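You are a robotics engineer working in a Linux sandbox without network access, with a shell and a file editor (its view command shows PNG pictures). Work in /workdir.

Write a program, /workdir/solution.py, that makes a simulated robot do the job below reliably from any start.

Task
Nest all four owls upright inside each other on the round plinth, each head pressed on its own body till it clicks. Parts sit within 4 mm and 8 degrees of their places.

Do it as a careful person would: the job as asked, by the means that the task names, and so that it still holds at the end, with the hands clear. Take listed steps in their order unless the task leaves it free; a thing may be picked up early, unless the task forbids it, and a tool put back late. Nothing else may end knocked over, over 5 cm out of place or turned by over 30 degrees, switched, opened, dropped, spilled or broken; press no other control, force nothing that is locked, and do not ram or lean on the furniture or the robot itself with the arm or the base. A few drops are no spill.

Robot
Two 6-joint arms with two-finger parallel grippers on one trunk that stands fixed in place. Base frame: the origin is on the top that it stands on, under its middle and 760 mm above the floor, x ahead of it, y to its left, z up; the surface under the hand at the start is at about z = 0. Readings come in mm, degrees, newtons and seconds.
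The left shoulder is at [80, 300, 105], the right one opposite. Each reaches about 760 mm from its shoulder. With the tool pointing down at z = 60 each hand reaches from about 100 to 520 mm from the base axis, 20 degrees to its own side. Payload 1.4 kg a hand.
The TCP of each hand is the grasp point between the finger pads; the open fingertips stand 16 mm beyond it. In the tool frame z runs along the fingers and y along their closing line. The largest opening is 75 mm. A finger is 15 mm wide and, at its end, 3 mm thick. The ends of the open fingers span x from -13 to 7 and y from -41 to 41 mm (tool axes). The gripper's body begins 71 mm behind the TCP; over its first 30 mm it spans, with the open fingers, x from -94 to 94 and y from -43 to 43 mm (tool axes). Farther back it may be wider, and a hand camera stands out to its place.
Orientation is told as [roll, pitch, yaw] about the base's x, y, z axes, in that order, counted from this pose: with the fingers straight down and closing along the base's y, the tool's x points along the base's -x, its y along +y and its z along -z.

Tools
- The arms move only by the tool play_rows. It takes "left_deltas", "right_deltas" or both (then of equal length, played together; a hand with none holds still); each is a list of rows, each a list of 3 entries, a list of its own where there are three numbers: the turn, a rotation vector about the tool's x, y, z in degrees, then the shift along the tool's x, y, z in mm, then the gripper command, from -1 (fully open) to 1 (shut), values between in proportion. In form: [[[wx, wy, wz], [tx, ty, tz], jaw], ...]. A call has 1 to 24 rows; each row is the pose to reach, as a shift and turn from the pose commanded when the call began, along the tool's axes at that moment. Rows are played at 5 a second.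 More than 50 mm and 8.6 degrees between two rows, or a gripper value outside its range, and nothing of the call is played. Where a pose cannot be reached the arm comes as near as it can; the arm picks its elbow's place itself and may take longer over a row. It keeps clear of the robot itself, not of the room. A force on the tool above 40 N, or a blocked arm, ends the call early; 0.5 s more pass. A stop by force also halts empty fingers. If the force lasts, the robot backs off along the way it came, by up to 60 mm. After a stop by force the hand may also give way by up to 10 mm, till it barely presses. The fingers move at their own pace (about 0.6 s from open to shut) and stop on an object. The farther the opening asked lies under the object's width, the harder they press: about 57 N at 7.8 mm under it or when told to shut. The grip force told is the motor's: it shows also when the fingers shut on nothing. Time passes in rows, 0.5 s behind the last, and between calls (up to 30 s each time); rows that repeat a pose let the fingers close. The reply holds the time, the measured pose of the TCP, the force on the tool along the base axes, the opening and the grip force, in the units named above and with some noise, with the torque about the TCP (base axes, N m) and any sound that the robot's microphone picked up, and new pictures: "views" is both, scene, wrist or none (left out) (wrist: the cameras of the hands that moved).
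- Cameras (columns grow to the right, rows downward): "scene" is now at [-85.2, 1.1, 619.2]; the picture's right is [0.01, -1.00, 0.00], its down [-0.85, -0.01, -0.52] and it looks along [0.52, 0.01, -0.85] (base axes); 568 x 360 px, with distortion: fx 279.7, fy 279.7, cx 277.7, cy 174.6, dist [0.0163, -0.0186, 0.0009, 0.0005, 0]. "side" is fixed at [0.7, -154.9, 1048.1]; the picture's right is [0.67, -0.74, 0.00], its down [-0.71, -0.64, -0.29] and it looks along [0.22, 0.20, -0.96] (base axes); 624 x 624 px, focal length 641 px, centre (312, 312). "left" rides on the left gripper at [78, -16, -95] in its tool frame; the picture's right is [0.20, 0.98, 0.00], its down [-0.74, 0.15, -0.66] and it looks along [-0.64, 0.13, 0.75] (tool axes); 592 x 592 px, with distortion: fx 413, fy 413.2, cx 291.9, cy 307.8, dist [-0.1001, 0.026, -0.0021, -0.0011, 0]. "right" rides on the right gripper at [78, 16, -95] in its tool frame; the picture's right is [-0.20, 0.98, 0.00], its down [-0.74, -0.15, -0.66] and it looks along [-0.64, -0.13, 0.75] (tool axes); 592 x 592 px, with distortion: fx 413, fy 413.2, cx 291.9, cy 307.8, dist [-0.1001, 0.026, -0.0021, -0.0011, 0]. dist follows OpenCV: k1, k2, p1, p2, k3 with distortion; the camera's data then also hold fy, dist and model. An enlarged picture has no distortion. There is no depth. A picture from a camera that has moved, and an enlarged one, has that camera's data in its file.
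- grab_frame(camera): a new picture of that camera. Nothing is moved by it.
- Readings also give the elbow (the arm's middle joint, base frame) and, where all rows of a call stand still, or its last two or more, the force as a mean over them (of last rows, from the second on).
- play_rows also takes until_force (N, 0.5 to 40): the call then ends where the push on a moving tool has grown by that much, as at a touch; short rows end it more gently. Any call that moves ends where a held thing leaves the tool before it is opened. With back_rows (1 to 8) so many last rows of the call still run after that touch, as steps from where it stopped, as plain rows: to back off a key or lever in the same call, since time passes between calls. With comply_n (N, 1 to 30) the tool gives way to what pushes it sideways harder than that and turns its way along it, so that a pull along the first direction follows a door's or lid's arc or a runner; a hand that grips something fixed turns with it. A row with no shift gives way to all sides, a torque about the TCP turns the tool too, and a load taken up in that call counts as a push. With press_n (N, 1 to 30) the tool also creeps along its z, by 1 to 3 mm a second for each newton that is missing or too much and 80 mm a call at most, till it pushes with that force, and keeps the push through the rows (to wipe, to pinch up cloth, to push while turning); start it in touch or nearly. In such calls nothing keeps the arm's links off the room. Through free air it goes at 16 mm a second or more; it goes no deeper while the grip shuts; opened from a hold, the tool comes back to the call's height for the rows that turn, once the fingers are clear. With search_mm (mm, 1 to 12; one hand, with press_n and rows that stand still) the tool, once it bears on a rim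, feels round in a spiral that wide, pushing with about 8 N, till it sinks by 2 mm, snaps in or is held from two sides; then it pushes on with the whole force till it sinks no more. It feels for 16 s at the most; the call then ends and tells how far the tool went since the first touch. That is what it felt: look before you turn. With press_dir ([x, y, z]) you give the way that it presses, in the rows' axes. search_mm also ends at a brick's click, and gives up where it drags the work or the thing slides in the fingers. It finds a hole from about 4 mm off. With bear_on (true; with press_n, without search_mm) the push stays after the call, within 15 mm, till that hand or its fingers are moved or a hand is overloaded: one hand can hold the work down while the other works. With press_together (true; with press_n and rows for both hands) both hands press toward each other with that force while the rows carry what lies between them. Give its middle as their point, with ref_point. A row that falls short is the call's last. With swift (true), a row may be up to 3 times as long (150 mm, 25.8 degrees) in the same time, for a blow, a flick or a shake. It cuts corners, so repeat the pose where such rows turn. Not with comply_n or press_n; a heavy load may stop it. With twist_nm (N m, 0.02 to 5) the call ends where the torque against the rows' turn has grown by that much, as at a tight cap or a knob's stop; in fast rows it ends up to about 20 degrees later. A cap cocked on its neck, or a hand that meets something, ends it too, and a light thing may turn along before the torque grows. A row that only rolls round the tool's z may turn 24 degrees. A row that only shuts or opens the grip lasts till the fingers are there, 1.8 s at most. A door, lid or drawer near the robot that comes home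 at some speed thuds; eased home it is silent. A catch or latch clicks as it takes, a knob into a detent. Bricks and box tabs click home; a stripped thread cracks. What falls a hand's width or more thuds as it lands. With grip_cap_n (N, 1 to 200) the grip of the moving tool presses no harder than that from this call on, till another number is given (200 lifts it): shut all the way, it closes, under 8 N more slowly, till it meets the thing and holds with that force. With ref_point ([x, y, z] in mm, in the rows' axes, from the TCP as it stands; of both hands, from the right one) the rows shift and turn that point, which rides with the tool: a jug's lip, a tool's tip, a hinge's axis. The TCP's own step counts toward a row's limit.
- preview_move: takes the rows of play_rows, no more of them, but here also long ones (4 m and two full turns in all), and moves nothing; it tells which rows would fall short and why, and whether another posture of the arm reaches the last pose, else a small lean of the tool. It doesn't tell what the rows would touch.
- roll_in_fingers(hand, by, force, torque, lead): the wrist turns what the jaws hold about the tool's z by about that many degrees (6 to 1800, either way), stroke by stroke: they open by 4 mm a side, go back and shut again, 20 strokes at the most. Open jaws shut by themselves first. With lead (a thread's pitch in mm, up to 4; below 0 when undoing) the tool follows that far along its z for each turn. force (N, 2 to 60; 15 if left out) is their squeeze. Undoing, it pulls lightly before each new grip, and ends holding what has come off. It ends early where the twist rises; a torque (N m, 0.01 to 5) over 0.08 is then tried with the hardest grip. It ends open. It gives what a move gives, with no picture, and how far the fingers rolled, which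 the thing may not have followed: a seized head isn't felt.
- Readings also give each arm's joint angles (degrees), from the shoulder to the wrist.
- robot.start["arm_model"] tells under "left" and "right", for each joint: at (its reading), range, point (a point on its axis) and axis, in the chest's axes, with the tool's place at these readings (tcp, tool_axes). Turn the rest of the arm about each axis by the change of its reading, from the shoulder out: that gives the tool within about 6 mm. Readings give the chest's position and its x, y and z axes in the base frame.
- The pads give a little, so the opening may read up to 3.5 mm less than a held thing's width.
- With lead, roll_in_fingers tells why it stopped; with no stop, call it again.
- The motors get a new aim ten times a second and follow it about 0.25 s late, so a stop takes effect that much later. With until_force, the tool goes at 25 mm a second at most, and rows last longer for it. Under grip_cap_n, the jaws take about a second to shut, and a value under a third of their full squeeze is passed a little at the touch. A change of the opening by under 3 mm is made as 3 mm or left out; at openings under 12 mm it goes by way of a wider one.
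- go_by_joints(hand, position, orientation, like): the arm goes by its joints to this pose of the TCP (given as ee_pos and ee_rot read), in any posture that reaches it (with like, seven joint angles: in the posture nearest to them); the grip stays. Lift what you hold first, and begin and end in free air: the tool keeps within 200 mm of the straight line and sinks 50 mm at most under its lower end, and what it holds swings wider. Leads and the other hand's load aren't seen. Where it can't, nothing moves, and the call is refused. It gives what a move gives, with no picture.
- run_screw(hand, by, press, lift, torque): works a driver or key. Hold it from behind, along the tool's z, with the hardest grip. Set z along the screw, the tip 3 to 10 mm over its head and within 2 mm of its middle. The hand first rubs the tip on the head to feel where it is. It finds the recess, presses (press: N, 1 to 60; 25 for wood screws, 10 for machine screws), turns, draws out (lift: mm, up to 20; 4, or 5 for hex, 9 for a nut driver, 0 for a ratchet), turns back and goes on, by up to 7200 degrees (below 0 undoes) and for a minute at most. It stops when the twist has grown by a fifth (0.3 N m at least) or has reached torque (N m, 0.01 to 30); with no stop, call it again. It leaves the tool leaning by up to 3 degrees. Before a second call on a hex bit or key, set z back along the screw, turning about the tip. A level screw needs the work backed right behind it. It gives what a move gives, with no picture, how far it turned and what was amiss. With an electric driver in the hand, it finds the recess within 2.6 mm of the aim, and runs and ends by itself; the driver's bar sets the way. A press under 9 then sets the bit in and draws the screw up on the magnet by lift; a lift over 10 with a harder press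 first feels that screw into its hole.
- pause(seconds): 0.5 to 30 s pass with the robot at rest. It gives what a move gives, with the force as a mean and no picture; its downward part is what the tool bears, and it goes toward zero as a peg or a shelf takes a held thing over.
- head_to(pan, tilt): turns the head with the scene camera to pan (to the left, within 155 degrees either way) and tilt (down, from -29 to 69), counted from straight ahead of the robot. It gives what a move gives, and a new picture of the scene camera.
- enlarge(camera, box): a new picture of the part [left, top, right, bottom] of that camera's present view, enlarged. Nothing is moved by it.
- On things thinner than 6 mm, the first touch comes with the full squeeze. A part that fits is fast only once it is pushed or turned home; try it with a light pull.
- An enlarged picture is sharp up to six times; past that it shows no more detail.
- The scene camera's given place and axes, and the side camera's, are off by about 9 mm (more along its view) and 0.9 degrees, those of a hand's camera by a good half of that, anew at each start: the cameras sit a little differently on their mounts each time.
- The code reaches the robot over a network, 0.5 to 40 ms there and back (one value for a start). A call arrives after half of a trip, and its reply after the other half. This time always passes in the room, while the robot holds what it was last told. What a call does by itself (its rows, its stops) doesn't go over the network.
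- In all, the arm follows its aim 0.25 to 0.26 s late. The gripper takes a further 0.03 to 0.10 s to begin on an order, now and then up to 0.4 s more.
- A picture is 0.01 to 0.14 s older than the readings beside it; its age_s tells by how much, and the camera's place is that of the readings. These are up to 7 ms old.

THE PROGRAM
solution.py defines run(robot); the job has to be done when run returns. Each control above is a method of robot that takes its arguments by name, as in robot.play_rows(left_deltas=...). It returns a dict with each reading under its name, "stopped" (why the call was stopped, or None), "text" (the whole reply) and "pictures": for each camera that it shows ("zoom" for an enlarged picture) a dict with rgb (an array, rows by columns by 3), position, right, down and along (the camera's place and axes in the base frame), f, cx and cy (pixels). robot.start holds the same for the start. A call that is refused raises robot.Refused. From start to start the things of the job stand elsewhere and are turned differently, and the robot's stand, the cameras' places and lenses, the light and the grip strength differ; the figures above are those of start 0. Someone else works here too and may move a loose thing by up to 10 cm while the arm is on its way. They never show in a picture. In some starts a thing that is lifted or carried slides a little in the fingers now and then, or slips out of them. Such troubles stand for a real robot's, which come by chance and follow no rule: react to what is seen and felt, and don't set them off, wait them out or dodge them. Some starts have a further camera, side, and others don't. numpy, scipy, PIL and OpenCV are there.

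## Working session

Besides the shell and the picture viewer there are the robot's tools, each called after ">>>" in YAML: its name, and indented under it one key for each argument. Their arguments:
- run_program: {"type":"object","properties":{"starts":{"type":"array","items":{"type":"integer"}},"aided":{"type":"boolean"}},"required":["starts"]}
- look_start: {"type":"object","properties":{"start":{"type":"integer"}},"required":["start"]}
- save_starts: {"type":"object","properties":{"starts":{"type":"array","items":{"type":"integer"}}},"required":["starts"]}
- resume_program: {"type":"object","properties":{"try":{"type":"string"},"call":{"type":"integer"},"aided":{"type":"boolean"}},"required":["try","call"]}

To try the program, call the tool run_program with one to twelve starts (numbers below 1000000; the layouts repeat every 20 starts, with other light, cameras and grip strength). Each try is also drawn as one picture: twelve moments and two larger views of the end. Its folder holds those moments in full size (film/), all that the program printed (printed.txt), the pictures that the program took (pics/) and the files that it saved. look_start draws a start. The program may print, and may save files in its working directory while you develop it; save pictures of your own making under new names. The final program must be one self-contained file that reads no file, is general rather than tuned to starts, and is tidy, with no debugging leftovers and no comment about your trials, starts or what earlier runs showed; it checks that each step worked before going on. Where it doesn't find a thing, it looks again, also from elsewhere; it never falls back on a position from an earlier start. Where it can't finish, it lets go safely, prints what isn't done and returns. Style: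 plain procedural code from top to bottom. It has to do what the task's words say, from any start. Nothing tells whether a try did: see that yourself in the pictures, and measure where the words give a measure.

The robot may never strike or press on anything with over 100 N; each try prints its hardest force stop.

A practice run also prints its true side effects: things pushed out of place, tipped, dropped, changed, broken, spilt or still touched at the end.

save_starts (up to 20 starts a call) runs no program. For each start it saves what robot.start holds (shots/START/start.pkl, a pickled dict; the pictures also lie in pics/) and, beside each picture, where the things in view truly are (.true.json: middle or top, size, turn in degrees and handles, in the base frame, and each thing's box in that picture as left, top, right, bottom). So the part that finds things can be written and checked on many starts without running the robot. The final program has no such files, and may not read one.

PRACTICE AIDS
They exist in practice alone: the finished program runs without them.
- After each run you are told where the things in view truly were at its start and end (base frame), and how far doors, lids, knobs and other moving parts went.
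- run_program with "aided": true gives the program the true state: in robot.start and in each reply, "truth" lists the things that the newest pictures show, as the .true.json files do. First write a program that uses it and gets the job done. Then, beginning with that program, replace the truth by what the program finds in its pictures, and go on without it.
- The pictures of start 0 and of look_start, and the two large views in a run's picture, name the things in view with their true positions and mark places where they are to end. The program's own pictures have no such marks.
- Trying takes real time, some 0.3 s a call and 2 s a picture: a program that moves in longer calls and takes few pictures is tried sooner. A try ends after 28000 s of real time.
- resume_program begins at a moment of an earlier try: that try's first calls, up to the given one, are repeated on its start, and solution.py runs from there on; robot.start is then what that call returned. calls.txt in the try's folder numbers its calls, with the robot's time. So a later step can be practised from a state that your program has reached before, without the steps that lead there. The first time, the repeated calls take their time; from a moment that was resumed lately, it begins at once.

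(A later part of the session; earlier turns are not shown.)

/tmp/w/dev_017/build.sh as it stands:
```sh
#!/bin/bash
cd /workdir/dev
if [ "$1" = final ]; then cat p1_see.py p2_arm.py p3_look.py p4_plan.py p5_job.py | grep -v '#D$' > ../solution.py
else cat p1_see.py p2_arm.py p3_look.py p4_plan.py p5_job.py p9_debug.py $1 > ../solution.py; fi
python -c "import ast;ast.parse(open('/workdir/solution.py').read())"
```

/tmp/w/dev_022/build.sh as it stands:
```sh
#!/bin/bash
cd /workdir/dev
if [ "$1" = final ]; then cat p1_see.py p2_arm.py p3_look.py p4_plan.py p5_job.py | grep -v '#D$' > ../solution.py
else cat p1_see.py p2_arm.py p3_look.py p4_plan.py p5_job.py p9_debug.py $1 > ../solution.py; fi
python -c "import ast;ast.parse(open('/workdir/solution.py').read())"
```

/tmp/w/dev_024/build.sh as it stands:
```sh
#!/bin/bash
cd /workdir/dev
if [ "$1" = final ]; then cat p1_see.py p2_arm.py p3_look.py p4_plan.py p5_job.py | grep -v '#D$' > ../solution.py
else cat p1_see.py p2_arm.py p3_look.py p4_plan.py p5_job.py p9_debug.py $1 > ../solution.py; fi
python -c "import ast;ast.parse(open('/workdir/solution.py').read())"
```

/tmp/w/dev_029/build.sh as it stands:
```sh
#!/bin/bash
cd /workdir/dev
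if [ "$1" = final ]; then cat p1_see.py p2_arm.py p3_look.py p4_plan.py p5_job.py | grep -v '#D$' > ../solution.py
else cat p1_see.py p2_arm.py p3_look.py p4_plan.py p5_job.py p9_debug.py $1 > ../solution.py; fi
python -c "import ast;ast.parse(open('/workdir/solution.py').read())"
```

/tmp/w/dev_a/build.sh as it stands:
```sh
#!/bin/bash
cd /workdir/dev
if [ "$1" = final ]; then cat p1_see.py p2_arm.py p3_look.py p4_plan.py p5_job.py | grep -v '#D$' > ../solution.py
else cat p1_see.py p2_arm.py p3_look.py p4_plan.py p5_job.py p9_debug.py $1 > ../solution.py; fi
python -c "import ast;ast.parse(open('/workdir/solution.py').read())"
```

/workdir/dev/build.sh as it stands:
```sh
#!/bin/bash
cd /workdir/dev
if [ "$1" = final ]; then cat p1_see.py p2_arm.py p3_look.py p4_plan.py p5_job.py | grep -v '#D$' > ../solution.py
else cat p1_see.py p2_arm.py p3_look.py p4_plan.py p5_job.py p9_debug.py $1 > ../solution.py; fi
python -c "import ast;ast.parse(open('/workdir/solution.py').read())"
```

>>> resume_program:
  try: "041_start1343"
  call: 93

```text
start 1343: the program ran to its end; ended at 138 s after 70 calls; force stops 0; side effects: none; picture: runs/049_start1343/film.png
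truly, at the start (base frame, mm): large owl body middle [318.0, -263.0, 32.0], turned -21.0 degrees; medium owl body middle [221.0, -150.0, 28.0], turned -111.0 degrees; small owl body middle [325.0, -187.0, 24.0], turned 84.0 degrees; baby owl middle [130.0, -215.0, 12.0], turned -70.0 degrees; large owl head middle [187.0, 240.0, 35.0], turned -90.0 degrees; medium owl head middle [187.0, 87.0, 30.0], turned -90.0 degrees; small owl head middle [201.0, 176.0, 25.0], turned -99.0 degrees; milk jug middle [395.0, 355.0, 50.0], turned -170.0 degrees; leaflet middle [554.0, -252.0, 133.0], turned -93.0 degrees; teapot lid middle [549.0, 233.0, 129.0], turned 110.0 degrees; teapot middle [550.0, 230.0, 59.0], turned 110.0 degrees; owl body board middle [256.0, -225.0, 4.0], turned -84.0 degrees; kettle middle [457.0, 503.0, 114.0], turned 165.0 degrees; kettle lid middle [484.0, 496.0, 215.0], turned to -0.0 degrees (shut 0.0, open 82.0); kettle base middle [487.0, 495.0, 12.0], turned 165.0 degrees; owl head board middle [187.0, 165.0, 4.0], turned -90.0 degrees
truly, at the end (base frame, mm): large owl body middle [251.0, -40.0, 37.0], turned 40.0 degrees; medium owl body middle [250.0, -40.0, 37.0], turned 14.0 degrees; small owl body middle [325.0, -187.0, 24.0], turned 84.0 degrees; baby owl middle [130.0, -215.0, 12.0], turned -70.0 degrees; large owl head middle [187.0, 240.0, 35.0], turned -90.0 degrees; medium owl head middle [187.0, 87.0, 30.0], turned -90.0 degrees; small owl head middle [201.0, 176.0, 25.0], turned -99.0 degrees; kettle lid middle [484.0, 496.0, 215.0], turned to -0.0 degrees (shut 0.0, open 82.0); water jug middle [240.0, 570.0, 105.0], turned 110.0 degrees; kettle middle [457.0, 503.0, 114.0], turned 165.0 degrees; milk jug middle [395.0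, 355.0, 50.0], turned -170.0 degrees; poetry book middle [300.0, -560.0, 33.0], turned 85.0 degrees; travel book middle [300.0, -560.0, 12.0], turned 98.0 degrees; owl body board middle [256.0, -225.0, 4.0], turned -84.0 degrees; kettle switch middle [459.0, 603.0, 38.0], turned to 0.0 degrees (shut 0.0, open 14.0); teapot lid middle [549.0, 233.0, 129.0], turned 110.0 degrees
truly, parts that move: kettle lid turns from 0 (shut) to 82 (open) degrees: -0 at the start, -0 to -0 on the way, -0 at the end; kettle switch turns from 0 (shut) to 14 (open) degrees: 0 at the start, 0 to 0 on the way, 0 at the end
['large body', 'medium body']
```

```bash
cd /workdir; dev/build.sh; rm -rf /tmp/w/dev_050; cp -r dev /tmp/w/dev_050
```

```text
(no output)
```

>>> run_program:
  starts: [1427,1536,2001,2022,2043,2064,2085,2106,2128,2149,2170,2192]

```text
start 1427: the program ran to its end; ended at 436 s after 559 calls; force stops 0; side effects: none; picture: runs/050_start1427/film.png
truly, at the start (base frame, mm): large owl body middle [343.0, -313.0, 32.0], turned 154.0 degrees; medium owl body middle [272.0, -171.0, 28.0], turned -23.0 degrees; small owl body middle [367.0, -126.0, 20.0], turned -143.0 degrees; baby owl middle [235.0, -316.0, 30.0], turned 6.0 degrees; large owl head middle [206.0, 232.0, 35.0], turned -170.0 degrees; medium owl head middle [190.0, 78.0, 27.0], turned -41.0 degrees; small owl head middle [261.0, 153.0, 25.0], turned -56.0 degrees; milk jug middle [445.0, 355.0, 50.0], turned -170.0 degrees; owl body board middle [300.0, -235.0, 4.0], turned -90.0 degrees; teapot lid middle [599.0, 233.0, 129.0], turned 110.0 degrees; leaflet middle [618.0, -263.0, 133.0], turned -99.0 degrees; teapot middle [600.0, 230.0, 59.0], turned 110.0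 degrees; owl head board middle [237.0, 165.0, 4.0], turned -90.0 degrees; kettle middle [507.0, 503.0, 114.0], turned 165.0 degrees; kettle base middle [537.0, 495.0, 12.0], turned 165.0 degrees; water jug middle [290.0, 570.0, 105.0], turned 110.0 degrees
truly, at the end (base frame, mm): large owl body middle [300.0, -41.0, 37.0], turned -165.0 degrees; medium owl body middle [299.0, -41.0, 37.0], turned -30.0 degrees; small owl body middle [299.0, -42.0, 37.0], turned -162.0 degrees; baby owl middle [299.0, -42.0, 47.0], turned 19.0 degrees; large owl head middle [300.0, -41.0, 84.0], turned 100.0 degrees; medium owl head middle [299.0, -41.0, 75.0], turned 9.0 degrees; small owl head middle [299.0, -42.0, 66.0], turned -101.0 degrees; water jug middle [290.0, 570.0, 105.0], turned 110.0 degrees; kettle lid middle [534.0, 496.0, 215.0], turned to -0.0 degrees (shut 0.0, open 82.0); poetry book middle [350.0, -560.0, 33.0], turned 85.0 degrees; milk jug middle [445.0, 355.0, 50.0], turned -170.0 degrees; travel book middle [350.0, -560.0, 12.0], turned 98.0 degrees; kettle middle [507.0, 503.0, 114.0], turned 165.0 degrees; owl body board middle [300.0, -235.0, 4.0], turned -90.0 degrees; owl head board middle [237.0, 165.0, 4.0], turned -90.0 degrees; kettle switch middle [509.0, 603.0, 38.0], turned to 0.0 degrees (shut 0.0, open 14.0)
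truly, parts that move: kettle lid turns from 0 (shut) to 82 (open) degrees: -0 at the start, -0 to -0 on the way, -0 at the end; kettle switch turns from 0 (shut) to 14 (open) degrees: 0 at the start, 0 to 0 on the way, 0 at the end
baby: the right arm stopped: out of reach
All four owls are nested, and each head has clicked.

start 1536: the program ran to its end; ended at 501 s after 610 calls; force stops 0; side effects: none; picture: runs/050_start1536/film.png
truly, at the start (base frame, mm): large owl body middle [257.0, -140.0, 32.0], turned -77.0 degrees; medium owl body middle [274.0, 33.0, 28.0], turned -46.0 degrees; small owl body middle [408.0, -88.0, 18.0], turned -81.0 degrees; baby owl middle [261.0, -41.0, 30.0], turned 175.0 degrees; large owl head middle [212.0, 440.0, 35.0], turned -86.0 degrees; medium owl head middle [223.0, 287.0, 30.0], turned -86.0 degrees; small owl head middle [218.0, 359.0, 25.0], turned -86.0 degrees; poetry book middle [350.0, -360.0, 33.0], turned 85.0 degrees; travel book middle [350.0, -360.0, 12.0], turned 98.0 degrees; sugar bowl lid middle [530.0, 230.0, 76.0], turned 90.0 degrees; sugar bowl middle [530.0, 230.0, 33.0], turned 90.0 degrees; owl plinth middle [300.0, 160.0, 9.0], turned -90.0 degrees; owl head board middle [217.0, 365.0, 4.0], turned -86.0 degrees; teapot lid middle [599.0, 433.0, 129.0], turned 110.0 degrees; teapot middle [600.0, 430.0, 59.0], turned 110.0 degrees; milk jug middle [445.0, 555.0, 50.0], turned -170.0 degrees
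truly, at the end (base frame, mm): large owl body middle [300.0, 161.0, 37.0], turned -48.0 degrees; medium owl body middle [300.0, 161.0, 37.0], turned -33.0 degrees; small owl body middle [301.0, 161.0, 37.0], turned 69.0 degrees; baby owl middle [301.0, 160.0, 47.0], turned 155.0 degrees; large owl head middle [300.0, 161.0, 84.0], turned -175.0 degrees; medium owl head middle [300.0, 161.0, 75.0], turned -145.0 degrees; small owl head middle [301.0, 161.0, 66.0], turned -176.0 degrees; poetry book middle [350.0, -360.0, 33.0], turned 85.0 degrees; travel book middle [350.0, -360.0, 12.0], turned 98.0 degrees; owl head board middle [217.0, 365.0, 4.0], turned -86.0 degrees; milk jug middle [445.0, 555.0, 50.0], turned -170.0 degrees; kettle lid middle [534.0, 696.0, 215.0], turned to -0.0 degrees (shut 0.0, open 82.0); teapot lid middle [599.0, 433.0, 129.0], turned 110.0 degrees; napkin middle [329.0, -640.0, 2.0], its own corners [[437.0, -734.0, 1.0], [437.0, -728.0, 2.0], [430.0, -730.0, 3.0], [427.0, -733.0, 4.0]], 26% lying open; water jug middle [290.0, 770.0, 105.0], turned 110.0 degrees; sugar bowl lid middle [530.0, 230.0, 76.0], turned 90.0 degrees
truly, parts that move: kettle lid turns from 0 (shut) to 82 (open) degrees: -0 at the start, -0 to -0 on the way, -0 at the end
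large body: the large body sits badly in the fingers
baby: the baby is not where it was
All four owls are nested, and each head has clicked.

start 2001: the program ran to its end; ended at 377 s after 478 calls; force stops 0; side effects: none; picture: runs/050_start2001/film.png
truly, at the start (base frame, mm): large owl body middle [385.0, -252.0, 30.0], turned 170.0 degrees; medium owl body middle [299.0, -147.0, 28.0], turned -16.0 degrees; small owl body middle [240.0, -259.0, 24.0], turned -30.0 degrees; baby owl middle [240.0, -321.0, 30.0], turned 90.0 degrees; large owl head middle [236.0, 245.0, 35.0], turned -122.0 degrees; medium owl head middle [189.0, 86.0, 27.0], turned 87.0 degrees; small owl head middle [235.0, 150.0, 25.0], turned -87.0 degrees; milk jug middle [445.0, 355.0, 50.0], turned -170.0 degrees; owl body board middle [300.0, -235.0, 4.0], turned -90.0 degrees; leaflet middle [586.0, -270.0, 133.0], turned -89.0 degrees; teapot lid middle [599.0, 233.0, 129.0], turned 110.0 degrees; teapot middle [600.0, 230.0, 59.0], turned 110.0 degrees; owl head board middle [235.0, 156.0, 4.0], turned -87.0 degrees; kettle middle [507.0, 503.0, 114.0], turned 165.0 degrees; kettle base middle [537.0, 495.0, 12.0], turned 165.0 degrees; poetry book middle [350.0, -560.0, 33.0], turned 85.0 degrees
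truly, at the end (base frame, mm): large owl body middle [300.0, -39.0, 37.0], turned -143.0 degrees; medium owl body middle [300.0, -39.0, 37.0], turned -15.0 degrees; small owl body middle [301.0, -39.0, 37.0], turned -42.0 degrees; baby owl middle [300.0, -40.0, 47.0], turned 165.0 degrees; large owl head middle [300.0, -39.0, 84.0], turned 161.0 degrees; medium owl head middle [300.0, -39.0, 75.0], turned 103.0 degrees; small owl head middle [301.0, -39.0, 66.0], turned -125.0 degrees; water jug middle [290.0, 570.0, 105.0], turned 110.0 degrees; kettle lid middle [534.0, 496.0, 215.0], turned to -0.0 degrees (shut 0.0, open 82.0); poetry book middle [350.0, -560.0, 33.0], turned 85.0 degrees; travel book middle [350.0, -560.0, 12.0], turned 98.0 degrees; milk jug middle [445.0, 355.0, 50.0], turned -170.0 degrees; kettle middle [507.0, 503.0, 114.0], turned 165.0 degrees; owl body board middle [300.0, -235.0, 4.0], turned -90.0 degrees; leaflet middle [586.0, -270.0, 133.0], turned -89.0 degrees; kettle switch middle [509.0, 603.0, 38.0], turned to 0.0 degrees (shut 0.0, open 14.0)
truly, parts that move: kettle switch turns from 0 (shut) to 14 (open) degrees: 0 at the start, 0 to 0 on the way, 0 at the end; kettle lid turns from 0 (shut) to 82 (open) degrees: -0 at the start, -0 to -0 on the way, -0 at the end
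All four owls are nested, and each head has clicked.

start 2022: the program ran to its end; ended at 491 s after 624 calls; force stops 0; side effects: none; picture: runs/050_start2022/film.png
truly, at the start (base frame, mm): large owl body middle [288.0, -382.0, 32.0], turned 159.0 degrees; medium owl body middle [222.0, -306.0, 28.0], turned 91.0 degrees; small owl body middle [324.0, -242.0, 24.0], turned 10.0 degrees; baby owl middle [209.0, -359.0, 30.0], turned -97.0 degrees; large owl head middle [155.0, 238.0, 31.0], turned 142.0 degrees; medium owl head middle [205.0, 18.0, 30.0], turned 144.0 degrees; small owl head middle [169.0, 142.0, 25.0], turned 12.0 degrees; milk jug middle [395.0, 305.0, 50.0], turned -170.0 degrees; leaflet middle [544.0, -309.0, 133.0], turned -89.0 degrees; kettle middle [457.0, 453.0, 114.0], turned 165.0 degrees; owl body board middle [259.0, -314.0, 4.0], turned -97.0 degrees; teapot lid middle [549.0, 183.0, 129.0], turned 110.0 degrees; kettle lid middle [484.0, 446.0, 215.0], turned to -0.0 degrees (shut 0.0, open 82.0); kettle base middle [487.0, 445.0, 12.0], turned 165.0 degrees; teapot middle [550.0, 180.0, 59.0], turned 110.0 degrees; water jug middle [240.0, 520.0, 105.0], turned 110.0 degrees
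truly, at the end (base frame, mm): large owl body middle [249.0, -91.0, 37.0], turned -140.0 degrees; medium owl body middle [249.0, -90.0, 37.0], turned -175.0 degrees; small owl body middle [249.0, -90.0, 37.0], turned 36.0 degrees; baby owl middle [249.0, -88.0, 47.0], turned 5.0 degrees; large owl head middle [249.0, -91.0, 84.0], turned 69.0 degrees; medium owl head middle [249.0, -90.0, 75.0], turned 145.0 degrees; small owl head middle [249.0, -90.0, 66.0], turned -19.0 degrees; kettle lid middle [484.0, 446.0, 215.0], turned to -0.0 degrees (shut 0.0, open 82.0); water jug middle [240.0, 520.0, 105.0], turned 110.0 degrees; kettle middle [457.0, 453.0, 114.0], turned 165.0 degrees; milk jug middle [395.0, 305.0, 50.0], turned -170.0 degrees; owl body board middle [259.0, -314.0, 4.0], turned -97.0 degrees; poetry book middle [300.0, -610.0, 33.0], turned 85.0 degrees; travel book middle [300.0, -610.0, 12.0], turned 98.0 degrees; kettle switch middle [459.0, 553.0, 38.0], turned to 0.0 degrees (shut 0.0, open 14.0); leaflet middle [544.0, -309.0, 133.0], turned -89.0 degrees
truly, parts that move: kettle lid turns from 0 (shut) to 82 (open) degrees: -0 at the start, -0 to -0 on the way, -0 at the end; kettle switch turns from 0 (shut) to 14 (open) degrees: 0 at the start, 0 to 0 on the way, 0 at the end
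medium body: the right arm stopped: stopped in row 7 (right hand): the held thing left the tool; the commanded pose is now the measured one
while clearing the hands: the right arm stopped: out of reach
All four owls are nested, and each head has clicked.

start 2043: the program ran to its end; ended at 457 s after 553 calls; force stops 0; side effects: none; picture: runs/050_start2043/film.png
truly, at the start (base frame, mm): large owl body middle [318.0, -263.0, 32.0], turned -21.0 degrees; medium owl body middle [221.0, -150.0, 28.0], turned -111.0 degrees; small owl body middle [325.0, -187.0, 24.0], turned 84.0 degrees; baby owl middle [130.0, -215.0, 12.0], turned -70.0 degrees; large owl head middle [187.0, 240.0, 35.0], turned -90.0 degrees; medium owl head middle [187.0, 87.0, 30.0], turned -90.0 degrees; small owl head middle [201.0, 176.0, 25.0], turned -99.0 degrees; milk jug middle [395.0, 355.0, 50.0], turned -170.0 degrees; leaflet middle [554.0, -252.0, 133.0], turned -93.0 degrees; teapot lid middle [549.0, 233.0, 129.0], turned 110.0 degrees; teapot middle [550.0, 230.0, 59.0], turned 110.0 degrees; owl body board middle [256.0, -225.0, 4.0], turned -84.0 degrees; kettle middle [457.0, 503.0, 114.0], turned 165.0 degrees; kettle lid middle [484.0, 496.0, 215.0], turned to -0.0 degrees (shut 0.0, open 82.0); kettle base middle [487.0, 495.0, 12.0], turned 165.0 degrees; owl head board middle [187.0, 165.0, 4.0], turned -90.0 degrees
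truly, at the end (base frame, mm): large owl body middle [249.0, -40.0, 37.0], turned 43.0 degrees; medium owl body middle [249.0, -40.0, 37.0], turned -77.0 degrees; small owl body middle [249.0, -40.0, 37.0], turned 116.0 degrees; baby owl middle [248.0, -41.0, 47.0], turned 72.0 degrees; large owl head middle [249.0, -40.0, 84.0], turned -163.0 degrees; medium owl head middle [249.0, -40.0, 75.0], turned -106.0 degrees; small owl head middle [249.0, -40.0, 66.0], turned -66.0 degrees; kettle lid middle [484.0, 496.0, 215.0], turned to -0.0 degrees (shut 0.0, open 82.0); water jug middle [240.0, 570.0, 105.0], turned 110.0 degrees; kettle middle [457.0, 503.0, 114.0], turned 165.0 degrees; milk jug middle [395.0, 355.0, 50.0], turned -170.0 degrees; poetry book middle [300.0, -560.0, 33.0], turned 85.0 degrees; travel book middle [300.0, -560.0, 12.0], turned 98.0 degrees; owl body board middle [256.0, -225.0, 4.0], turned -84.0 degrees; teapot lid middle [549.0, 233.0, 129.0], turned 110.0 degrees; kettle switch middle [459.0, 603.0, 38.0], turned to 0.0 degrees (shut 0.0, open 14.0)
truly, parts that move: kettle lid turns from 0 (shut) to 82 (open) degrees: -0 at the start, -0 to -0 on the way, -0 at the end; kettle switch turns from 0 (shut) to 14 (open) degrees: 0 at the start, 0 to 0 on the way, 0 at the end
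All four owls are nested, and each head has clicked.

start 2064: the program ran to its end; ended at 427 s after 555 calls; force stops 0; side effects: none; picture: runs/050_start2064/film.png
truly, at the start (base frame, mm): large owl body middle [204.0, -392.0, 29.0], turned -12.0 degrees; medium owl body middle [209.0, -221.0, 28.0], turned 89.0 degrees; small owl body middle [304.0, -274.0, 24.0], turned 104.0 degrees; baby owl middle [203.0, -291.0, 30.0], turned -93.0 degrees; large owl head middle [142.0, 207.0, 32.0], turned 9.0 degrees; medium owl head middle [213.0, 37.0, 30.0], turned 116.0 degrees; small owl head middle [187.0, 109.0, 25.0], turned -90.0 degrees; milk jug middle [395.0, 305.0, 50.0], turned -170.0 degrees; leaflet middle [527.0, -295.0, 133.0], turned -93.0 degrees; kettle middle [457.0, 453.0, 114.0], turned 165.0 degrees; owl body board middle [262.0, -282.0, 4.0], turned -90.0 degrees; teapot lid middle [549.0, 183.0, 129.0], turned 110.0 degrees; kettle lid middle [484.0, 446.0, 215.0], turned to -0.0 degrees (shut 0.0, open 82.0); kettle base middle [487.0, 445.0, 12.0], turned 165.0 degrees; teapot middle [550.0, 180.0, 59.0], turned 110.0 degrees; water jug middle [240.0, 520.0, 105.0], turned 110.0 degrees
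truly, at the end (base frame, mm): large owl body middle [250.0, -90.0, 37.0], turned 73.0 degrees; medium owl body middle [250.0, -90.0, 37.0], turned 73.0 degrees; small owl body middle [250.0, -90.0, 37.0], turned 152.0 degrees; baby owl middle [249.0, -91.0, 47.0], turned 2.0 degrees; large owl head middle [250.0, -90.0, 84.0], turned -64.0 degrees; medium owl head middle [250.0, -90.0, 75.0], turned 110.0 degrees; small owl head middle [250.0, -90.0, 66.0], turned -88.0 degrees; kettle lid middle [484.0, 446.0, 215.0], turned to -0.0 degrees (shut 0.0, open 82.0); water jug middle [240.0, 520.0, 105.0], turned 110.0 degrees; kettle middle [457.0, 453.0, 114.0], turned 165.0 degrees; milk jug middle [395.0, 305.0, 50.0], turned -170.0 degrees; kettle switch middle [459.0, 553.0, 38.0], turned to 0.0 degrees (shut 0.0, open 14.0); poetry book middle [300.0, -610.0, 33.0], turned 85.0 degrees; owl body board middle [262.0, -282.0, 4.0], turned -90.0 degrees; kettle base middle [487.0, 445.0, 12.0], turned 165.0 degrees; travel book middle [300.0, -610.0, 12.0], turned 98.0 degrees
truly, parts that move: kettle lid turns from 0 (shut) to 82 (open) degrees: -0 at the start, -0 to -0 on the way, -0 at the end; kettle switch turns from 0 (shut) to 14 (open) degrees: 0 at the start, 0 to 0 on the way, 0 at the end
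All four owls are nested, and each head has clicked.

start 2085: the program ran to its end; ended at 379 s after 475 calls; force stops 0; side effects: none; picture: runs/050_start2085/film.png
truly, at the start (base frame, mm): large owl body middle [329.0, -316.0, 32.0], turned 113.0 degrees; medium owl body middle [238.0, -216.0, 28.0], turned 85.0 degrees; small owl body middle [356.0, -213.0, 24.0], turned -113.0 degrees; baby owl middle [249.0, -312.0, 30.0], turned -23.0 degrees; large owl head middle [250.0, 267.0, 35.0], turned 38.0 degrees; medium owl head middle [249.0, 100.0, 30.0], turned 76.0 degrees; small owl head middle [227.0, 173.0, 25.0], turned 47.0 degrees; milk jug middle [445.0, 355.0, 50.0], turned -170.0 degrees; owl body board middle [303.0, -222.0, 4.0], turned -90.0 degrees; leaflet middle [594.0, -251.0, 133.0], turned -85.0 degrees; teapot lid middle [599.0, 233.0, 129.0], turned 110.0 degrees; teapot middle [600.0, 230.0, 59.0], turned 110.0 degrees; owl head board middle [239.0, 167.0, 4.0], turned -91.0 degrees; kettle middle [507.0, 503.0, 114.0], turned 165.0 degrees; kettle base middle [537.0, 495.0, 12.0], turned 165.0 degrees; poetry book middle [350.0, -560.0, 33.0], turned 85.0 degrees
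truly, at the end (base frame, mm): large owl body middle [300.0, -39.0, 37.0], turned 158.0 degrees; medium owl body middle [301.0, -39.0, 37.0], turned 104.0 degrees; small owl body middle [301.0, -38.0, 37.0], turned -84.0 degrees; baby owl middle [300.0, -37.0, 47.0], turned 33.0 degrees; large owl head middle [300.0, -39.0, 84.0], turned -22.0 degrees; medium owl head middle [301.0, -39.0, 75.0], turned 61.0 degrees; small owl head middle [301.0, -38.0, 66.0], turned 29.0 degrees; water jug middle [290.0, 570.0, 105.0], turned 110.0 degrees; kettle lid middle [534.0, 496.0, 215.0], turned to -0.0 degrees (shut 0.0, open 82.0); poetry book middle [350.0, -560.0, 33.0], turned 85.0 degrees; milk jug middle [445.0, 355.0, 50.0], turned -170.0 degrees; kettle middle [507.0, 503.0, 114.0], turned 165.0 degrees; travel book middle [350.0, -560.0, 12.0], turned 98.0 degrees; owl body board middle [303.0, -222.0, 4.0], turned -90.0 degrees; kettle switch middle [509.0, 603.0, 38.0], turned to 0.0 degrees (shut 0.0, open 14.0); owl head board middle [239.0, 167.0, 4.0], turned -91.0 degrees
truly, parts that move: kettle lid turns from 0 (shut) to 82 (open) degrees: -0 at the start, -0 to -0 on the way, -0 at the end; kettle switch turns from 0 (shut) to 14 (open) degrees: 0 at the start, 0 to 0 on the way, 0 at the end
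All four owls are nested, and each head has clicked.

start 2106: the program ran to its end; ended at 417 s after 505 calls; force stops 0; side effects: none; picture: runs/050_start2106/film.png
truly, at the start (base frame, mm): large owl body middle [380.0, -316.0, 32.0], turned 24.0 degrees; medium owl body middle [246.0, -203.0, 28.0], turned 146.0 degrees; small owl body middle [308.0, -126.0, 19.0], turned -17.0 degrees; baby owl middle [264.0, -319.0, 30.0], turned -134.0 degrees; large owl head middle [276.0, 255.0, 33.0], turned 159.0 degrees; medium owl head middle [250.0, 49.0, 28.0], turned -148.0 degrees; small owl head middle [231.0, 159.0, 25.0], turned -91.0 degrees; milk jug middle [445.0, 355.0, 50.0], turned -170.0 degrees; owl body board middle [309.0, -236.0, 4.0], turned -92.0 degrees; leaflet middle [585.0, -265.0, 133.0], turned -88.0 degrees; teapot lid middle [599.0, 233.0, 129.0], turned 110.0 degrees; teapot middle [600.0, 230.0, 59.0], turned 110.0 degrees; kettle middle [507.0, 503.0, 114.0], turned 165.0 degrees; owl head board middle [231.0, 165.0, 4.0], turned -91.0 degrees; kettle base middle [537.0, 495.0, 12.0], turned 165.0 degrees; poetry book middle [350.0, -560.0, 33.0], turned 85.0 degrees
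truly, at the end (base frame, mm): large owl body middle [300.0, -40.0, 37.0], turned 69.0 degrees; medium owl body middle [300.0, -40.0, 37.0], turned 161.0 degrees; small owl body middle [299.0, -41.0, 37.0], turned -49.0 degrees; baby owl middle [299.0, -41.0, 47.0], turned -90.0 degrees; large owl head middle [300.0, -40.0, 84.0], turned 98.0 degrees; medium owl head middle [300.0, -40.0, 75.0], turned -149.0 degrees; small owl head middle [299.0, -41.0, 66.0], turned -121.0 degrees; water jug middle [290.0, 570.0, 105.0], turned 110.0 degrees; kettle lid middle [534.0, 496.0, 215.0], turned to -0.0 degrees (shut 0.0, open 82.0); poetry book middle [350.0, -560.0, 33.0], turned 85.0 degrees; milk jug middle [445.0, 355.0, 50.0], turned -170.0 degrees; kettle middle [507.0, 503.0, 114.0], turned 165.0 degrees; travel book middle [350.0, -560.0, 12.0], turned 98.0 degrees; owl body board middle [309.0, -236.0, 4.0], turned -92.0 degrees; kettle switch middle [509.0, 603.0, 38.0], turned to 0.0 degrees (shut 0.0, open 14.0); leaflet middle [585.0, -265.0, 133.0], turned -88.0 degrees
truly, parts that move: kettle lid turns from 0 (shut) to 82 (open) degrees: -0 at the start, -0 to -0 on the way, -0 at the end; kettle switch turns from 0 (shut) to 14 (open) degrees: 0 at the start, 0 to 0 on the way, 0 at the end
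All four owls are nested, and each head has clicked.

start 2128: the program ran to its end; ended at 614 s after 797 calls; force stops 0; side effects: none; picture: runs/050_start2128/film.png
truly, at the start (base frame, mm): large owl body middle [333.0, -385.0, 30.0], turned -33.0 degrees; medium owl body middle [155.0, -230.0, 26.0], turned -68.0 degrees; small owl body middle [278.0, -257.0, 24.0], turned 41.0 degrees; baby owl middle [207.0, -377.0, 30.0], turned -42.0 degrees; large owl head middle [211.0, 192.0, 35.0], turned -113.0 degrees; medium owl head middle [187.0, 37.0, 30.0], turned -90.0 degrees; small owl head middle [167.0, 118.0, 25.0], turned 82.0 degrees; milk jug middle [395.0, 305.0, 50.0], turned -170.0 degrees; leaflet middle [530.0, -318.0, 133.0], turned -90.0 degrees; kettle middle [457.0, 453.0, 114.0], turned 165.0 degrees; owl body board middle [250.0, -285.0, 4.0], turned -90.0 degrees; teapot lid middle [549.0, 183.0, 129.0], turned 110.0 degrees; kettle lid middle [484.0, 446.0, 215.0], turned to -0.0 degrees (shut 0.0, open 82.0); kettle base middle [487.0, 445.0, 12.0], turned 165.0 degrees; teapot middle [550.0, 180.0, 59.0], turned 110.0 degrees; water jug middle [240.0, 520.0, 105.0], turned 110.0 degrees
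truly, at the end (base frame, mm): large owl body middle [250.0, -89.0, 37.0], turned 27.0 degrees; medium owl body middle [250.0, -90.0, 37.0], turned -146.0 degrees; small owl body middle [249.0, -90.0, 37.0], turned 85.0 degrees; baby owl middle [249.0, -90.0, 47.0], turned 75.0 degrees; large owl head middle [250.0, -89.0, 84.0], turned 177.0 degrees; medium owl head middle [250.0, -90.0, 75.0], turned -77.0 degrees; small owl head middle [249.0, -90.0, 66.0], turned 78.0 degrees; kettle lid middle [484.0, 446.0, 215.0], turned to -0.0 degrees (shut 0.0, open 82.0); water jug middle [240.0, 520.0, 105.0], turned 110.0 degrees; kettle middle [457.0, 453.0, 114.0], turned 165.0 degrees; owl body board middle [250.0, -285.0, 4.0], turned -90.0 degrees; poetry book middle [300.0, -610.0, 33.0], turned 85.0 degrees; milk jug middle [395.0, 305.0, 50.0], turned -170.0 degrees; leaflet middle [530.0, -318.0, 133.0], turned -90.0 degrees; travel book middle [300.0, -610.0, 12.0], turned 98.0 degrees; kettle switch middle [459.0, 553.0, 38.0], turned to 0.0 degrees (shut 0.0, open 14.0)
truly, parts that move: kettle lid turns from 0 (shut) to 82 (open) degrees: -0 at the start, -0 to -0 on the way, -0 at the end; kettle switch turns from 0 (shut) to 14 (open) degrees: 0 at the start, 0 to 0 on the way, 0 at the end
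large head: the left arm stopped: stopped in row 4 (left hand): the held thing left the tool; the commanded pose is now the measured one
large head: the large head does not go in
All four owls are nested, and each head has clicked.

start 2149: the program ran to its end; ended at 460 s after 557 calls; force stops 0; side effects: none; picture: runs/050_start2149/film.png
truly, at the start (base frame, mm): large owl body middle [318.0, -315.0, 32.0], turned 88.0 degrees; medium owl body middle [301.0, -150.0, 28.0], turned -14.0 degrees; small owl body middle [330.0, -234.0, 24.0], turned 92.0 degrees; baby owl middle [410.0, -222.0, 12.0], turned -94.0 degrees; large owl head middle [261.0, 286.0, 32.0], turned -80.0 degrees; medium owl head middle [245.0, 44.0, 27.0], turned 89.0 degrees; small owl head middle [214.0, 192.0, 25.0], turned -58.0 degrees; milk jug middle [445.0, 355.0, 50.0], turned -170.0 degrees; owl body board middle [300.0, -235.0, 4.0], turned -90.0 degrees; leaflet middle [582.0, -283.0, 133.0], turned -89.0 degrees; teapot lid middle [599.0, 233.0, 129.0], turned 110.0 degrees; teapot middle [600.0, 230.0, 59.0], turned 110.0 degrees; owl head board middle [230.0, 166.0, 4.0], turned -95.0 degrees; kettle middle [507.0, 503.0, 114.0], turned 165.0 degrees; kettle base middle [537.0, 495.0, 12.0], turned 165.0 degrees; poetry book middle [350.0, -560.0, 33.0], turned 85.0 degrees
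truly, at the end (base frame, mm): large owl body middle [301.0, -40.0, 37.0], turned 135.0 degrees; medium owl body middle [301.0, -40.0, 37.0], turned 7.0 degrees; small owl body middle [301.0, -39.0, 37.0], turned 141.0 degrees; baby owl middle [302.0, -39.0, 47.0], turned -1.0 degrees; large owl head middle [301.0, -40.0, 84.0], turned -156.0 degrees; medium owl head middle [301.0, -40.0, 75.0], turned 90.0 degrees; small owl head middle [301.0, -39.0, 66.0], turned -99.0 degrees; water jug middle [290.0, 570.0, 105.0], turned 110.0 degrees; kettle lid middle [534.0, 496.0, 215.0], turned to -0.0 degrees (shut 0.0, open 82.0); milk jug middle [445.0, 355.0, 50.0], turned -170.0 degrees; poetry book middle [350.0, -560.0, 33.0], turned 85.0 degrees; kettle middle [507.0, 503.0, 114.0], turned 165.0 degrees; travel book middle [350.0, -560.0, 12.0], turned 98.0 degrees; owl body board middle [300.0, -235.0, 4.0], turned -90.0 degrees; kettle switch middle [509.0, 603.0, 38.0], turned to 0.0 degrees (shut 0.0, open 14.0); owl head board middle [230.0, 166.0, 4.0], turned -94.0 degrees
truly, parts that move: kettle lid turns from 0 (shut) to 82 (open) degrees: -0 at the start, -0 to -0 on the way, -0 at the end; kettle switch turns from 0 (shut) to 14 (open) degrees: 0 at the start, 0 to 0 on the way, 0 at the end
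small head: it is not in its place
small head: the fingers did not close on the small head
All four owls are nested, and each head has clicked.

start 2170: the program ran to its end; ended at 516 s after 607 calls; force stops 0; side effects: none; picture: runs/050_start2170/film.png
truly, at the start (base frame, mm): large owl body middle [337.0, -407.0, 30.0], turned -45.0 degrees; medium owl body middle [181.0, -318.0, 28.0], turned -164.0 degrees; small owl body middle [311.0, -241.0, 18.0], turned -163.0 degrees; baby owl middle [196.0, -405.0, 30.0], turned -139.0 degrees; large owl head middle [192.0, 131.0, 35.0], turned -110.0 degrees; medium owl head middle [183.0, -34.0, 30.0], turned -83.0 degrees; small owl head middle [164.0, 21.0, 25.0], turned -72.0 degrees; milk jug middle [395.0, 255.0, 50.0], turned -170.0 degrees; poetry book middle [300.0, -660.0, 33.0], turned 85.0 degrees; travel book middle [300.0, -660.0, 12.0], turned 98.0 degrees; teapot lid middle [549.0, 133.0, 129.0], turned 110.0 degrees; kettle middle [457.0, 403.0, 114.0], turned 165.0 degrees; teapot middle [550.0, 130.0, 59.0], turned 110.0 degrees; kettle base middle [487.0, 395.0, 12.0], turned 165.0 degrees; water jug middle [240.0, 470.0, 105.0], turned 110.0 degrees; owl body board middle [250.0, -367.0, 4.0], turned -88.0 degrees
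truly, at the end (base frame, mm): large owl body middle [251.0, -140.0, 37.0], turned 17.0 degrees; medium owl body middle [251.0, -139.0, 37.0], turned -61.0 degrees; small owl body middle [251.0, -140.0, 37.0], turned -154.0 degrees; baby owl middle [251.0, -140.0, 47.0], turned -34.0 degrees; large owl head middle [251.0, -140.0, 84.0], turned -123.0 degrees; medium owl head middle [251.0, -139.0, 75.0], turned -99.0 degrees; small owl head middle [251.0, -140.0, 66.0], turned -58.0 degrees; kettle lid middle [484.0, 396.0, 215.0], turned to -0.0 degrees (shut 0.0, open 82.0); water jug middle [240.0, 470.0, 105.0], turned 110.0 degrees; kettle middle [457.0, 403.0, 114.0], turned 165.0 degrees; owl body board middle [250.0, -367.0, 4.0], turned -88.0 degrees; kettle switch middle [459.0, 503.0, 38.0], turned to 0.0 degrees (shut 0.0, open 14.0); milk jug middle [395.0, 255.0, 50.0], turned -170.0 degrees; poetry book middle [300.0, -660.0, 33.0], turned 85.0 degrees; leaflet middle [568.0, -354.0, 133.0], turned -87.0 degrees; travel book middle [300.0, -660.0, 12.0], turned 98.0 degrees
truly, parts that move: kettle lid turns from 0 (shut) to 82 (open) degrees: -0 at the start, -0 to -0 on the way, -0 at the end; kettle switch turns from 0 (shut) to 14 (open) degrees: 0 at the start, 0 to 0 on the way, 0 at the end
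small body: the fingers do not get round the small body
small body: the right hand has no way there
All four owls are nested, and each head has clicked.

start 2192: the program ran to its end; ended at 563 s after 675 calls; force stops 0; side effects: none; picture: runs/050_start2192/film.png
truly, at the start (base frame, mm): large owl body middle [226.0, -429.0, 32.0], turned 106.0 degrees; medium owl body middle [189.0, -302.0, 28.0], turned -106.0 degrees; small owl body middle [279.0, -304.0, 24.0], turned 3.0 degrees; baby owl middle [208.0, -205.0, 12.0], turned 0.0 degrees; large owl head middle [218.0, 168.0, 32.0], turned -132.0 degrees; medium owl head middle [192.0, -46.0, 30.0], turned 21.0 degrees; small owl head middle [153.0, 49.0, 25.0], turned 116.0 degrees; milk jug middle [395.0, 255.0, 50.0], turned -170.0 degrees; leaflet middle [578.0, -351.0, 133.0], turned -94.0 degrees; owl body board middle [257.0, -336.0, 4.0], turned -83.0 degrees; teapot lid middle [549.0, 133.0, 129.0], turned 110.0 degrees; kettle middle [457.0, 403.0, 114.0], turned 165.0 degrees; teapot middle [550.0, 130.0, 59.0], turned 110.0 degrees; kettle lid middle [484.0, 396.0, 215.0], turned to -0.0 degrees (shut 0.0, open 82.0); kettle base middle [487.0, 395.0, 12.0], turned 165.0 degrees; owl plinth middle [250.0, -140.0, 9.0], turned -90.0 degrees
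truly, at the end (base frame, mm): large owl body middle [250.0, -140.0, 37.0], turned -159.0 degrees; medium owl body middle [251.0, -141.0, 37.0], turned -29.0 degrees; small owl body middle [250.0, -141.0, 37.0], turned 58.0 degrees; baby owl middle [250.0, -142.0, 47.0], turned -86.0 degrees; large owl head middle [250.0, -140.0, 84.0], turned 130.0 degrees; medium owl head middle [251.0, -141.0, 75.0], turned -3.0 degrees; small owl head middle [250.0, -141.0, 66.0], turned 133.0 degrees; kettle lid middle [484.0, 396.0, 215.0], turned to -0.0 degrees (shut 0.0, open 82.0); water jug middle [240.0, 470.0, 105.0], turned 110.0 degrees; kettle middle [457.0, 403.0, 114.0], turned 165.0 degrees; owl body board middle [257.0, -336.0, 4.0], turned -83.0 degrees; kettle switch middle [459.0, 503.0, 38.0], turned to 0.0 degrees (shut 0.0, open 14.0); milk jug middle [395.0, 255.0, 50.0], turned -170.0 degrees; poetry book middle [300.0, -660.0, 33.0], turned 85.0 degrees; leaflet middle [578.0, -351.0, 133.0], turned -94.0 degrees; travel book middle [300.0, -660.0, 12.0], turned 98.0 degrees
truly, parts that move: kettle lid turns from 0 (shut) to 82 (open) degrees: -0 at the start, -0 to -0 on the way, -0 at the end; kettle switch turns from 0 (shut) to 14 (open) degrees: 0 at the start, 0 to 0 on the way, 0 at the end
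large head: the left arm stopped: stopped in row 7 (left hand): the held thing left the tool; the commanded pose is now the measured one
large head: the fingers do not get round the large head
All four owls are nested, and each head has clicked.
```

```bash
cd /workdir/runs; for s in 1427 1536 2022 2170 2192; do echo "== $s"; grep -v "lead\|spot" 050_start$s/trace.txt | grep -B7 "TROUBLE" | grep -v "^--" | cut -c1-210 | tail -24; done
```

```text
== 1427
228   thing plinth [292.0 -3.0 9.0] tilt 0 m 0.00
230 grip right cost -0.4 + 0.2 lean 12 q [7.0 -23.0 141.0 52.0 95.0 21.0] [52.0 22.0 88.0 59.0 91.0 7.0]  [291.9 -2.8 63.7] [0.00 0.00 1.00]
233    again baby [244.8 -309.5 35.8] [-0.15 -0.03 0.99] m 0.88
237    again baby [249.7 -316.5 39.7] [-0.13 -0.02 0.99] m 0.91
241    follow baby [245.0 -318.0 38.0] [-0.13 -0.02 0.99] m 0.94
244    follow baby [240.5 -319.9 39.3] [-0.15 -0.01 0.99] m 0.93
245 TEXT ["right hand out of reach, approached as far as the arm can: row 2 (row 2: the arm would meet the robot's body; short by 5.0 mm and 2.0 degrees)"]
245 TROUBLE the right arm stopped: out of reach
== 1536
18 grip right cost -0.5 + 0.0 lean 18 q [37.0 -9.0 130.0 41.0 88.0 -8.0] [62.0 55.0 38.0 69.0 91.0 2.0]  [305.6 158.4 37.5] [-0.00 -0.00 1.00]
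21    again large body [260.4 -135.9 32.2] [-0.02 -0.01 1.00] m 0.96
25    follow large body [259.0 -135.6 31.8] [-0.02 -0.01 1.00] m 0.98
30    follow large body [258.1 -137.0 31.9] [-0.02 -0.01 1.00] m 0.90
32 pinch miss [-0.69 0.18 0.95]
35    follow large body [257.2 -139.1 115.4] [-0.01 -0.01 1.00] m 0.87
35 held [4.2 0.1 19.7] [-0.27 -0.01 -0.96] open 56.80
35 TROUBLE the large body sits badly in the fingers
286    play small body [0.66 0.31 0.00] 0.75
286 ===== baby 253.10
294   thing baby [263.0 -37.0 26.0] tilt 2 m 0.97
294   thing plinth [300.0 167.0 9.0] tilt 0 m 0.00
296 grip left cost 0.1 + 0.0 lean 18 q [59.0 20.0 100.0 41.0 91.0 -1.0] [29.0 -6.0 120.0 48.0 90.0 -1.0]  [299.6 166.5 64.2] [-0.00 -0.00 1.00]
299    again baby [264.9 -33.9 29.5] [-0.01 0.00 1.00] m 0.96
303    follow baby [264.9 -33.9 29.5] [-0.01 0.00 1.00] m 0.00
303 TROUBLE the baby is not where it was
== 2022
79   thing plinth [247.0 -94.0 9.0] tilt 0 m 0.00
81 grip right cost 0.0 + 0.1 lean 12 q [-3.0 -25.0 141.0 56.0 80.0 -47.0] [48.0 0.0 114.0 54.0 91.0 3.0]  [247.0 -94.4 59.7] [0.00 0.00 1.00]
84    again medium body [222.2 -300.2 25.0] [0.02 -0.01 1.00] m 0.87
88    follow medium body [222.5 -303.0 24.6] [0.02 -0.01 1.00] m 0.85
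92    follow medium body [222.3 -303.6 25.5] [0.01 -0.02 1.00] m 0.80
94 pinch miss [0.0 -0.1 1.2]
96 TEXT ['stopped in row 7 (right hand): the held thing left the tool; the commanded pose is now the measured one']
96 TROUBLE the right arm stopped: stopped in row 7 (right hand): the held thing left the tool; the commanded pose is now the measured one
== 2170
117   thing small body [302.0 -241.0 22.0] tilt 78 m 0.86
117   thing plinth [244.0 -142.0 9.0] tilt 0 m 0.00
119 grip right cost 5.0 + 14.7 lean 64 q [29.0 18.0 111.0 69.0 98.0 -69.0] [49.0 18.0 118.0 3.0 60.0 -30.0] stopover [300.0 77.2 16.7] [0.00 0.25 0.97]
122    again small body [303.1 -243.4 16.0] [-0.06 0.98 0.20] m 0.91
126    follow small body [306.0 -244.7 16.6] [-0.05 0.98 0.20] m 0.93
131    follow small body [307.7 -244.2 16.4] [-0.06 0.98 0.20] m 0.96
141 pinch miss [1.6 0.9 -4.0]
141 TROUBLE the fingers do not get round the small body
166 pinch miss [-0.7 -0.1 1.6]
169    follow small body [322.9 -238.5 99.3] [-0.09 0.96 0.25] m 0.97
169 held [-2.2 -0.0 12.8] [0.79 -0.01 -0.61] open 34.80
170 preview right hand would fall short: row 13 (row 13: joint 4 at its end (1 is at the shoulder); short by 25.0 mm and 3
171 preview right hand would fall short: row 13 (row 13: joint 4 at its end (1 is at the shoulder); short by 21.0 mm and 2
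172 preview right hand would fall short: row 18 (row 18: joint 4 at its end (1 is at the shoulder); short by 16.0 mm and 3
173 preview right hand would fall short: row 16 (row 16: joint 4 at its end (1 is at the shoulder); short by 12.0 mm and 2
173 TROUBLE the right hand has no way there
== 2192
514   thing plinth [244.0 -120.0 9.0] tilt 0 m 0.00
516 grip left cost -0.3 + 0.0 lean 18 q [25.0 -19.0 139.0 49.0 81.0 12.0] [66.0 35.0 66.0 61.0 92.0 6.0]  [244.2 -119.6 87.0] [0.00 -0.00 1.00]
519    again large head [215.9 175.6 26.7] [0.19 0.12 0.98] m 0.84
523    follow large head [219.2 173.8 27.8] [0.21 0.10 0.97] m 0.80
526    follow large head [219.8 172.5 28.9] [0.21 0.09 0.97] m 0.85
527 pinch miss [-0.4 -0.2 1.3]
529 TEXT ['stopped in row 7 (left hand): the held thing left the tool; the commanded pose is now the measured one']
529 TROUBLE the left arm stopped: stopped in row 7 (left hand): the held thing left the tool; the commanded pose is now the measured one
540   thing large head [207.0 179.0 37.0] tilt 14 m 0.83
540   thing plinth [249.0 -134.0 9.0] tilt 0 m 0.00
542 grip right cost 0.7 + 0.3 lean 26 q [71.0 55.0 43.0 69.0 83.0 -1.0] [41.0 -20.0 129.0 44.0 88.0 -4.0]  [249.3 -134.3 87.0] [-0.00 0.00 1.00]
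546    again large head [197.2 190.1 41.4] [0.20 0.11 0.97] m 0.91
550    follow large head [197.2 187.0 40.1] [0.19 0.09 0.98] m 0.94
559    follow large head [200.1 184.7 39.8] [0.20 0.10 0.98] m 0.88
569 pinch miss [1.8 1.8 3.6]
569 TROUBLE the fingers do not get round the large head
```

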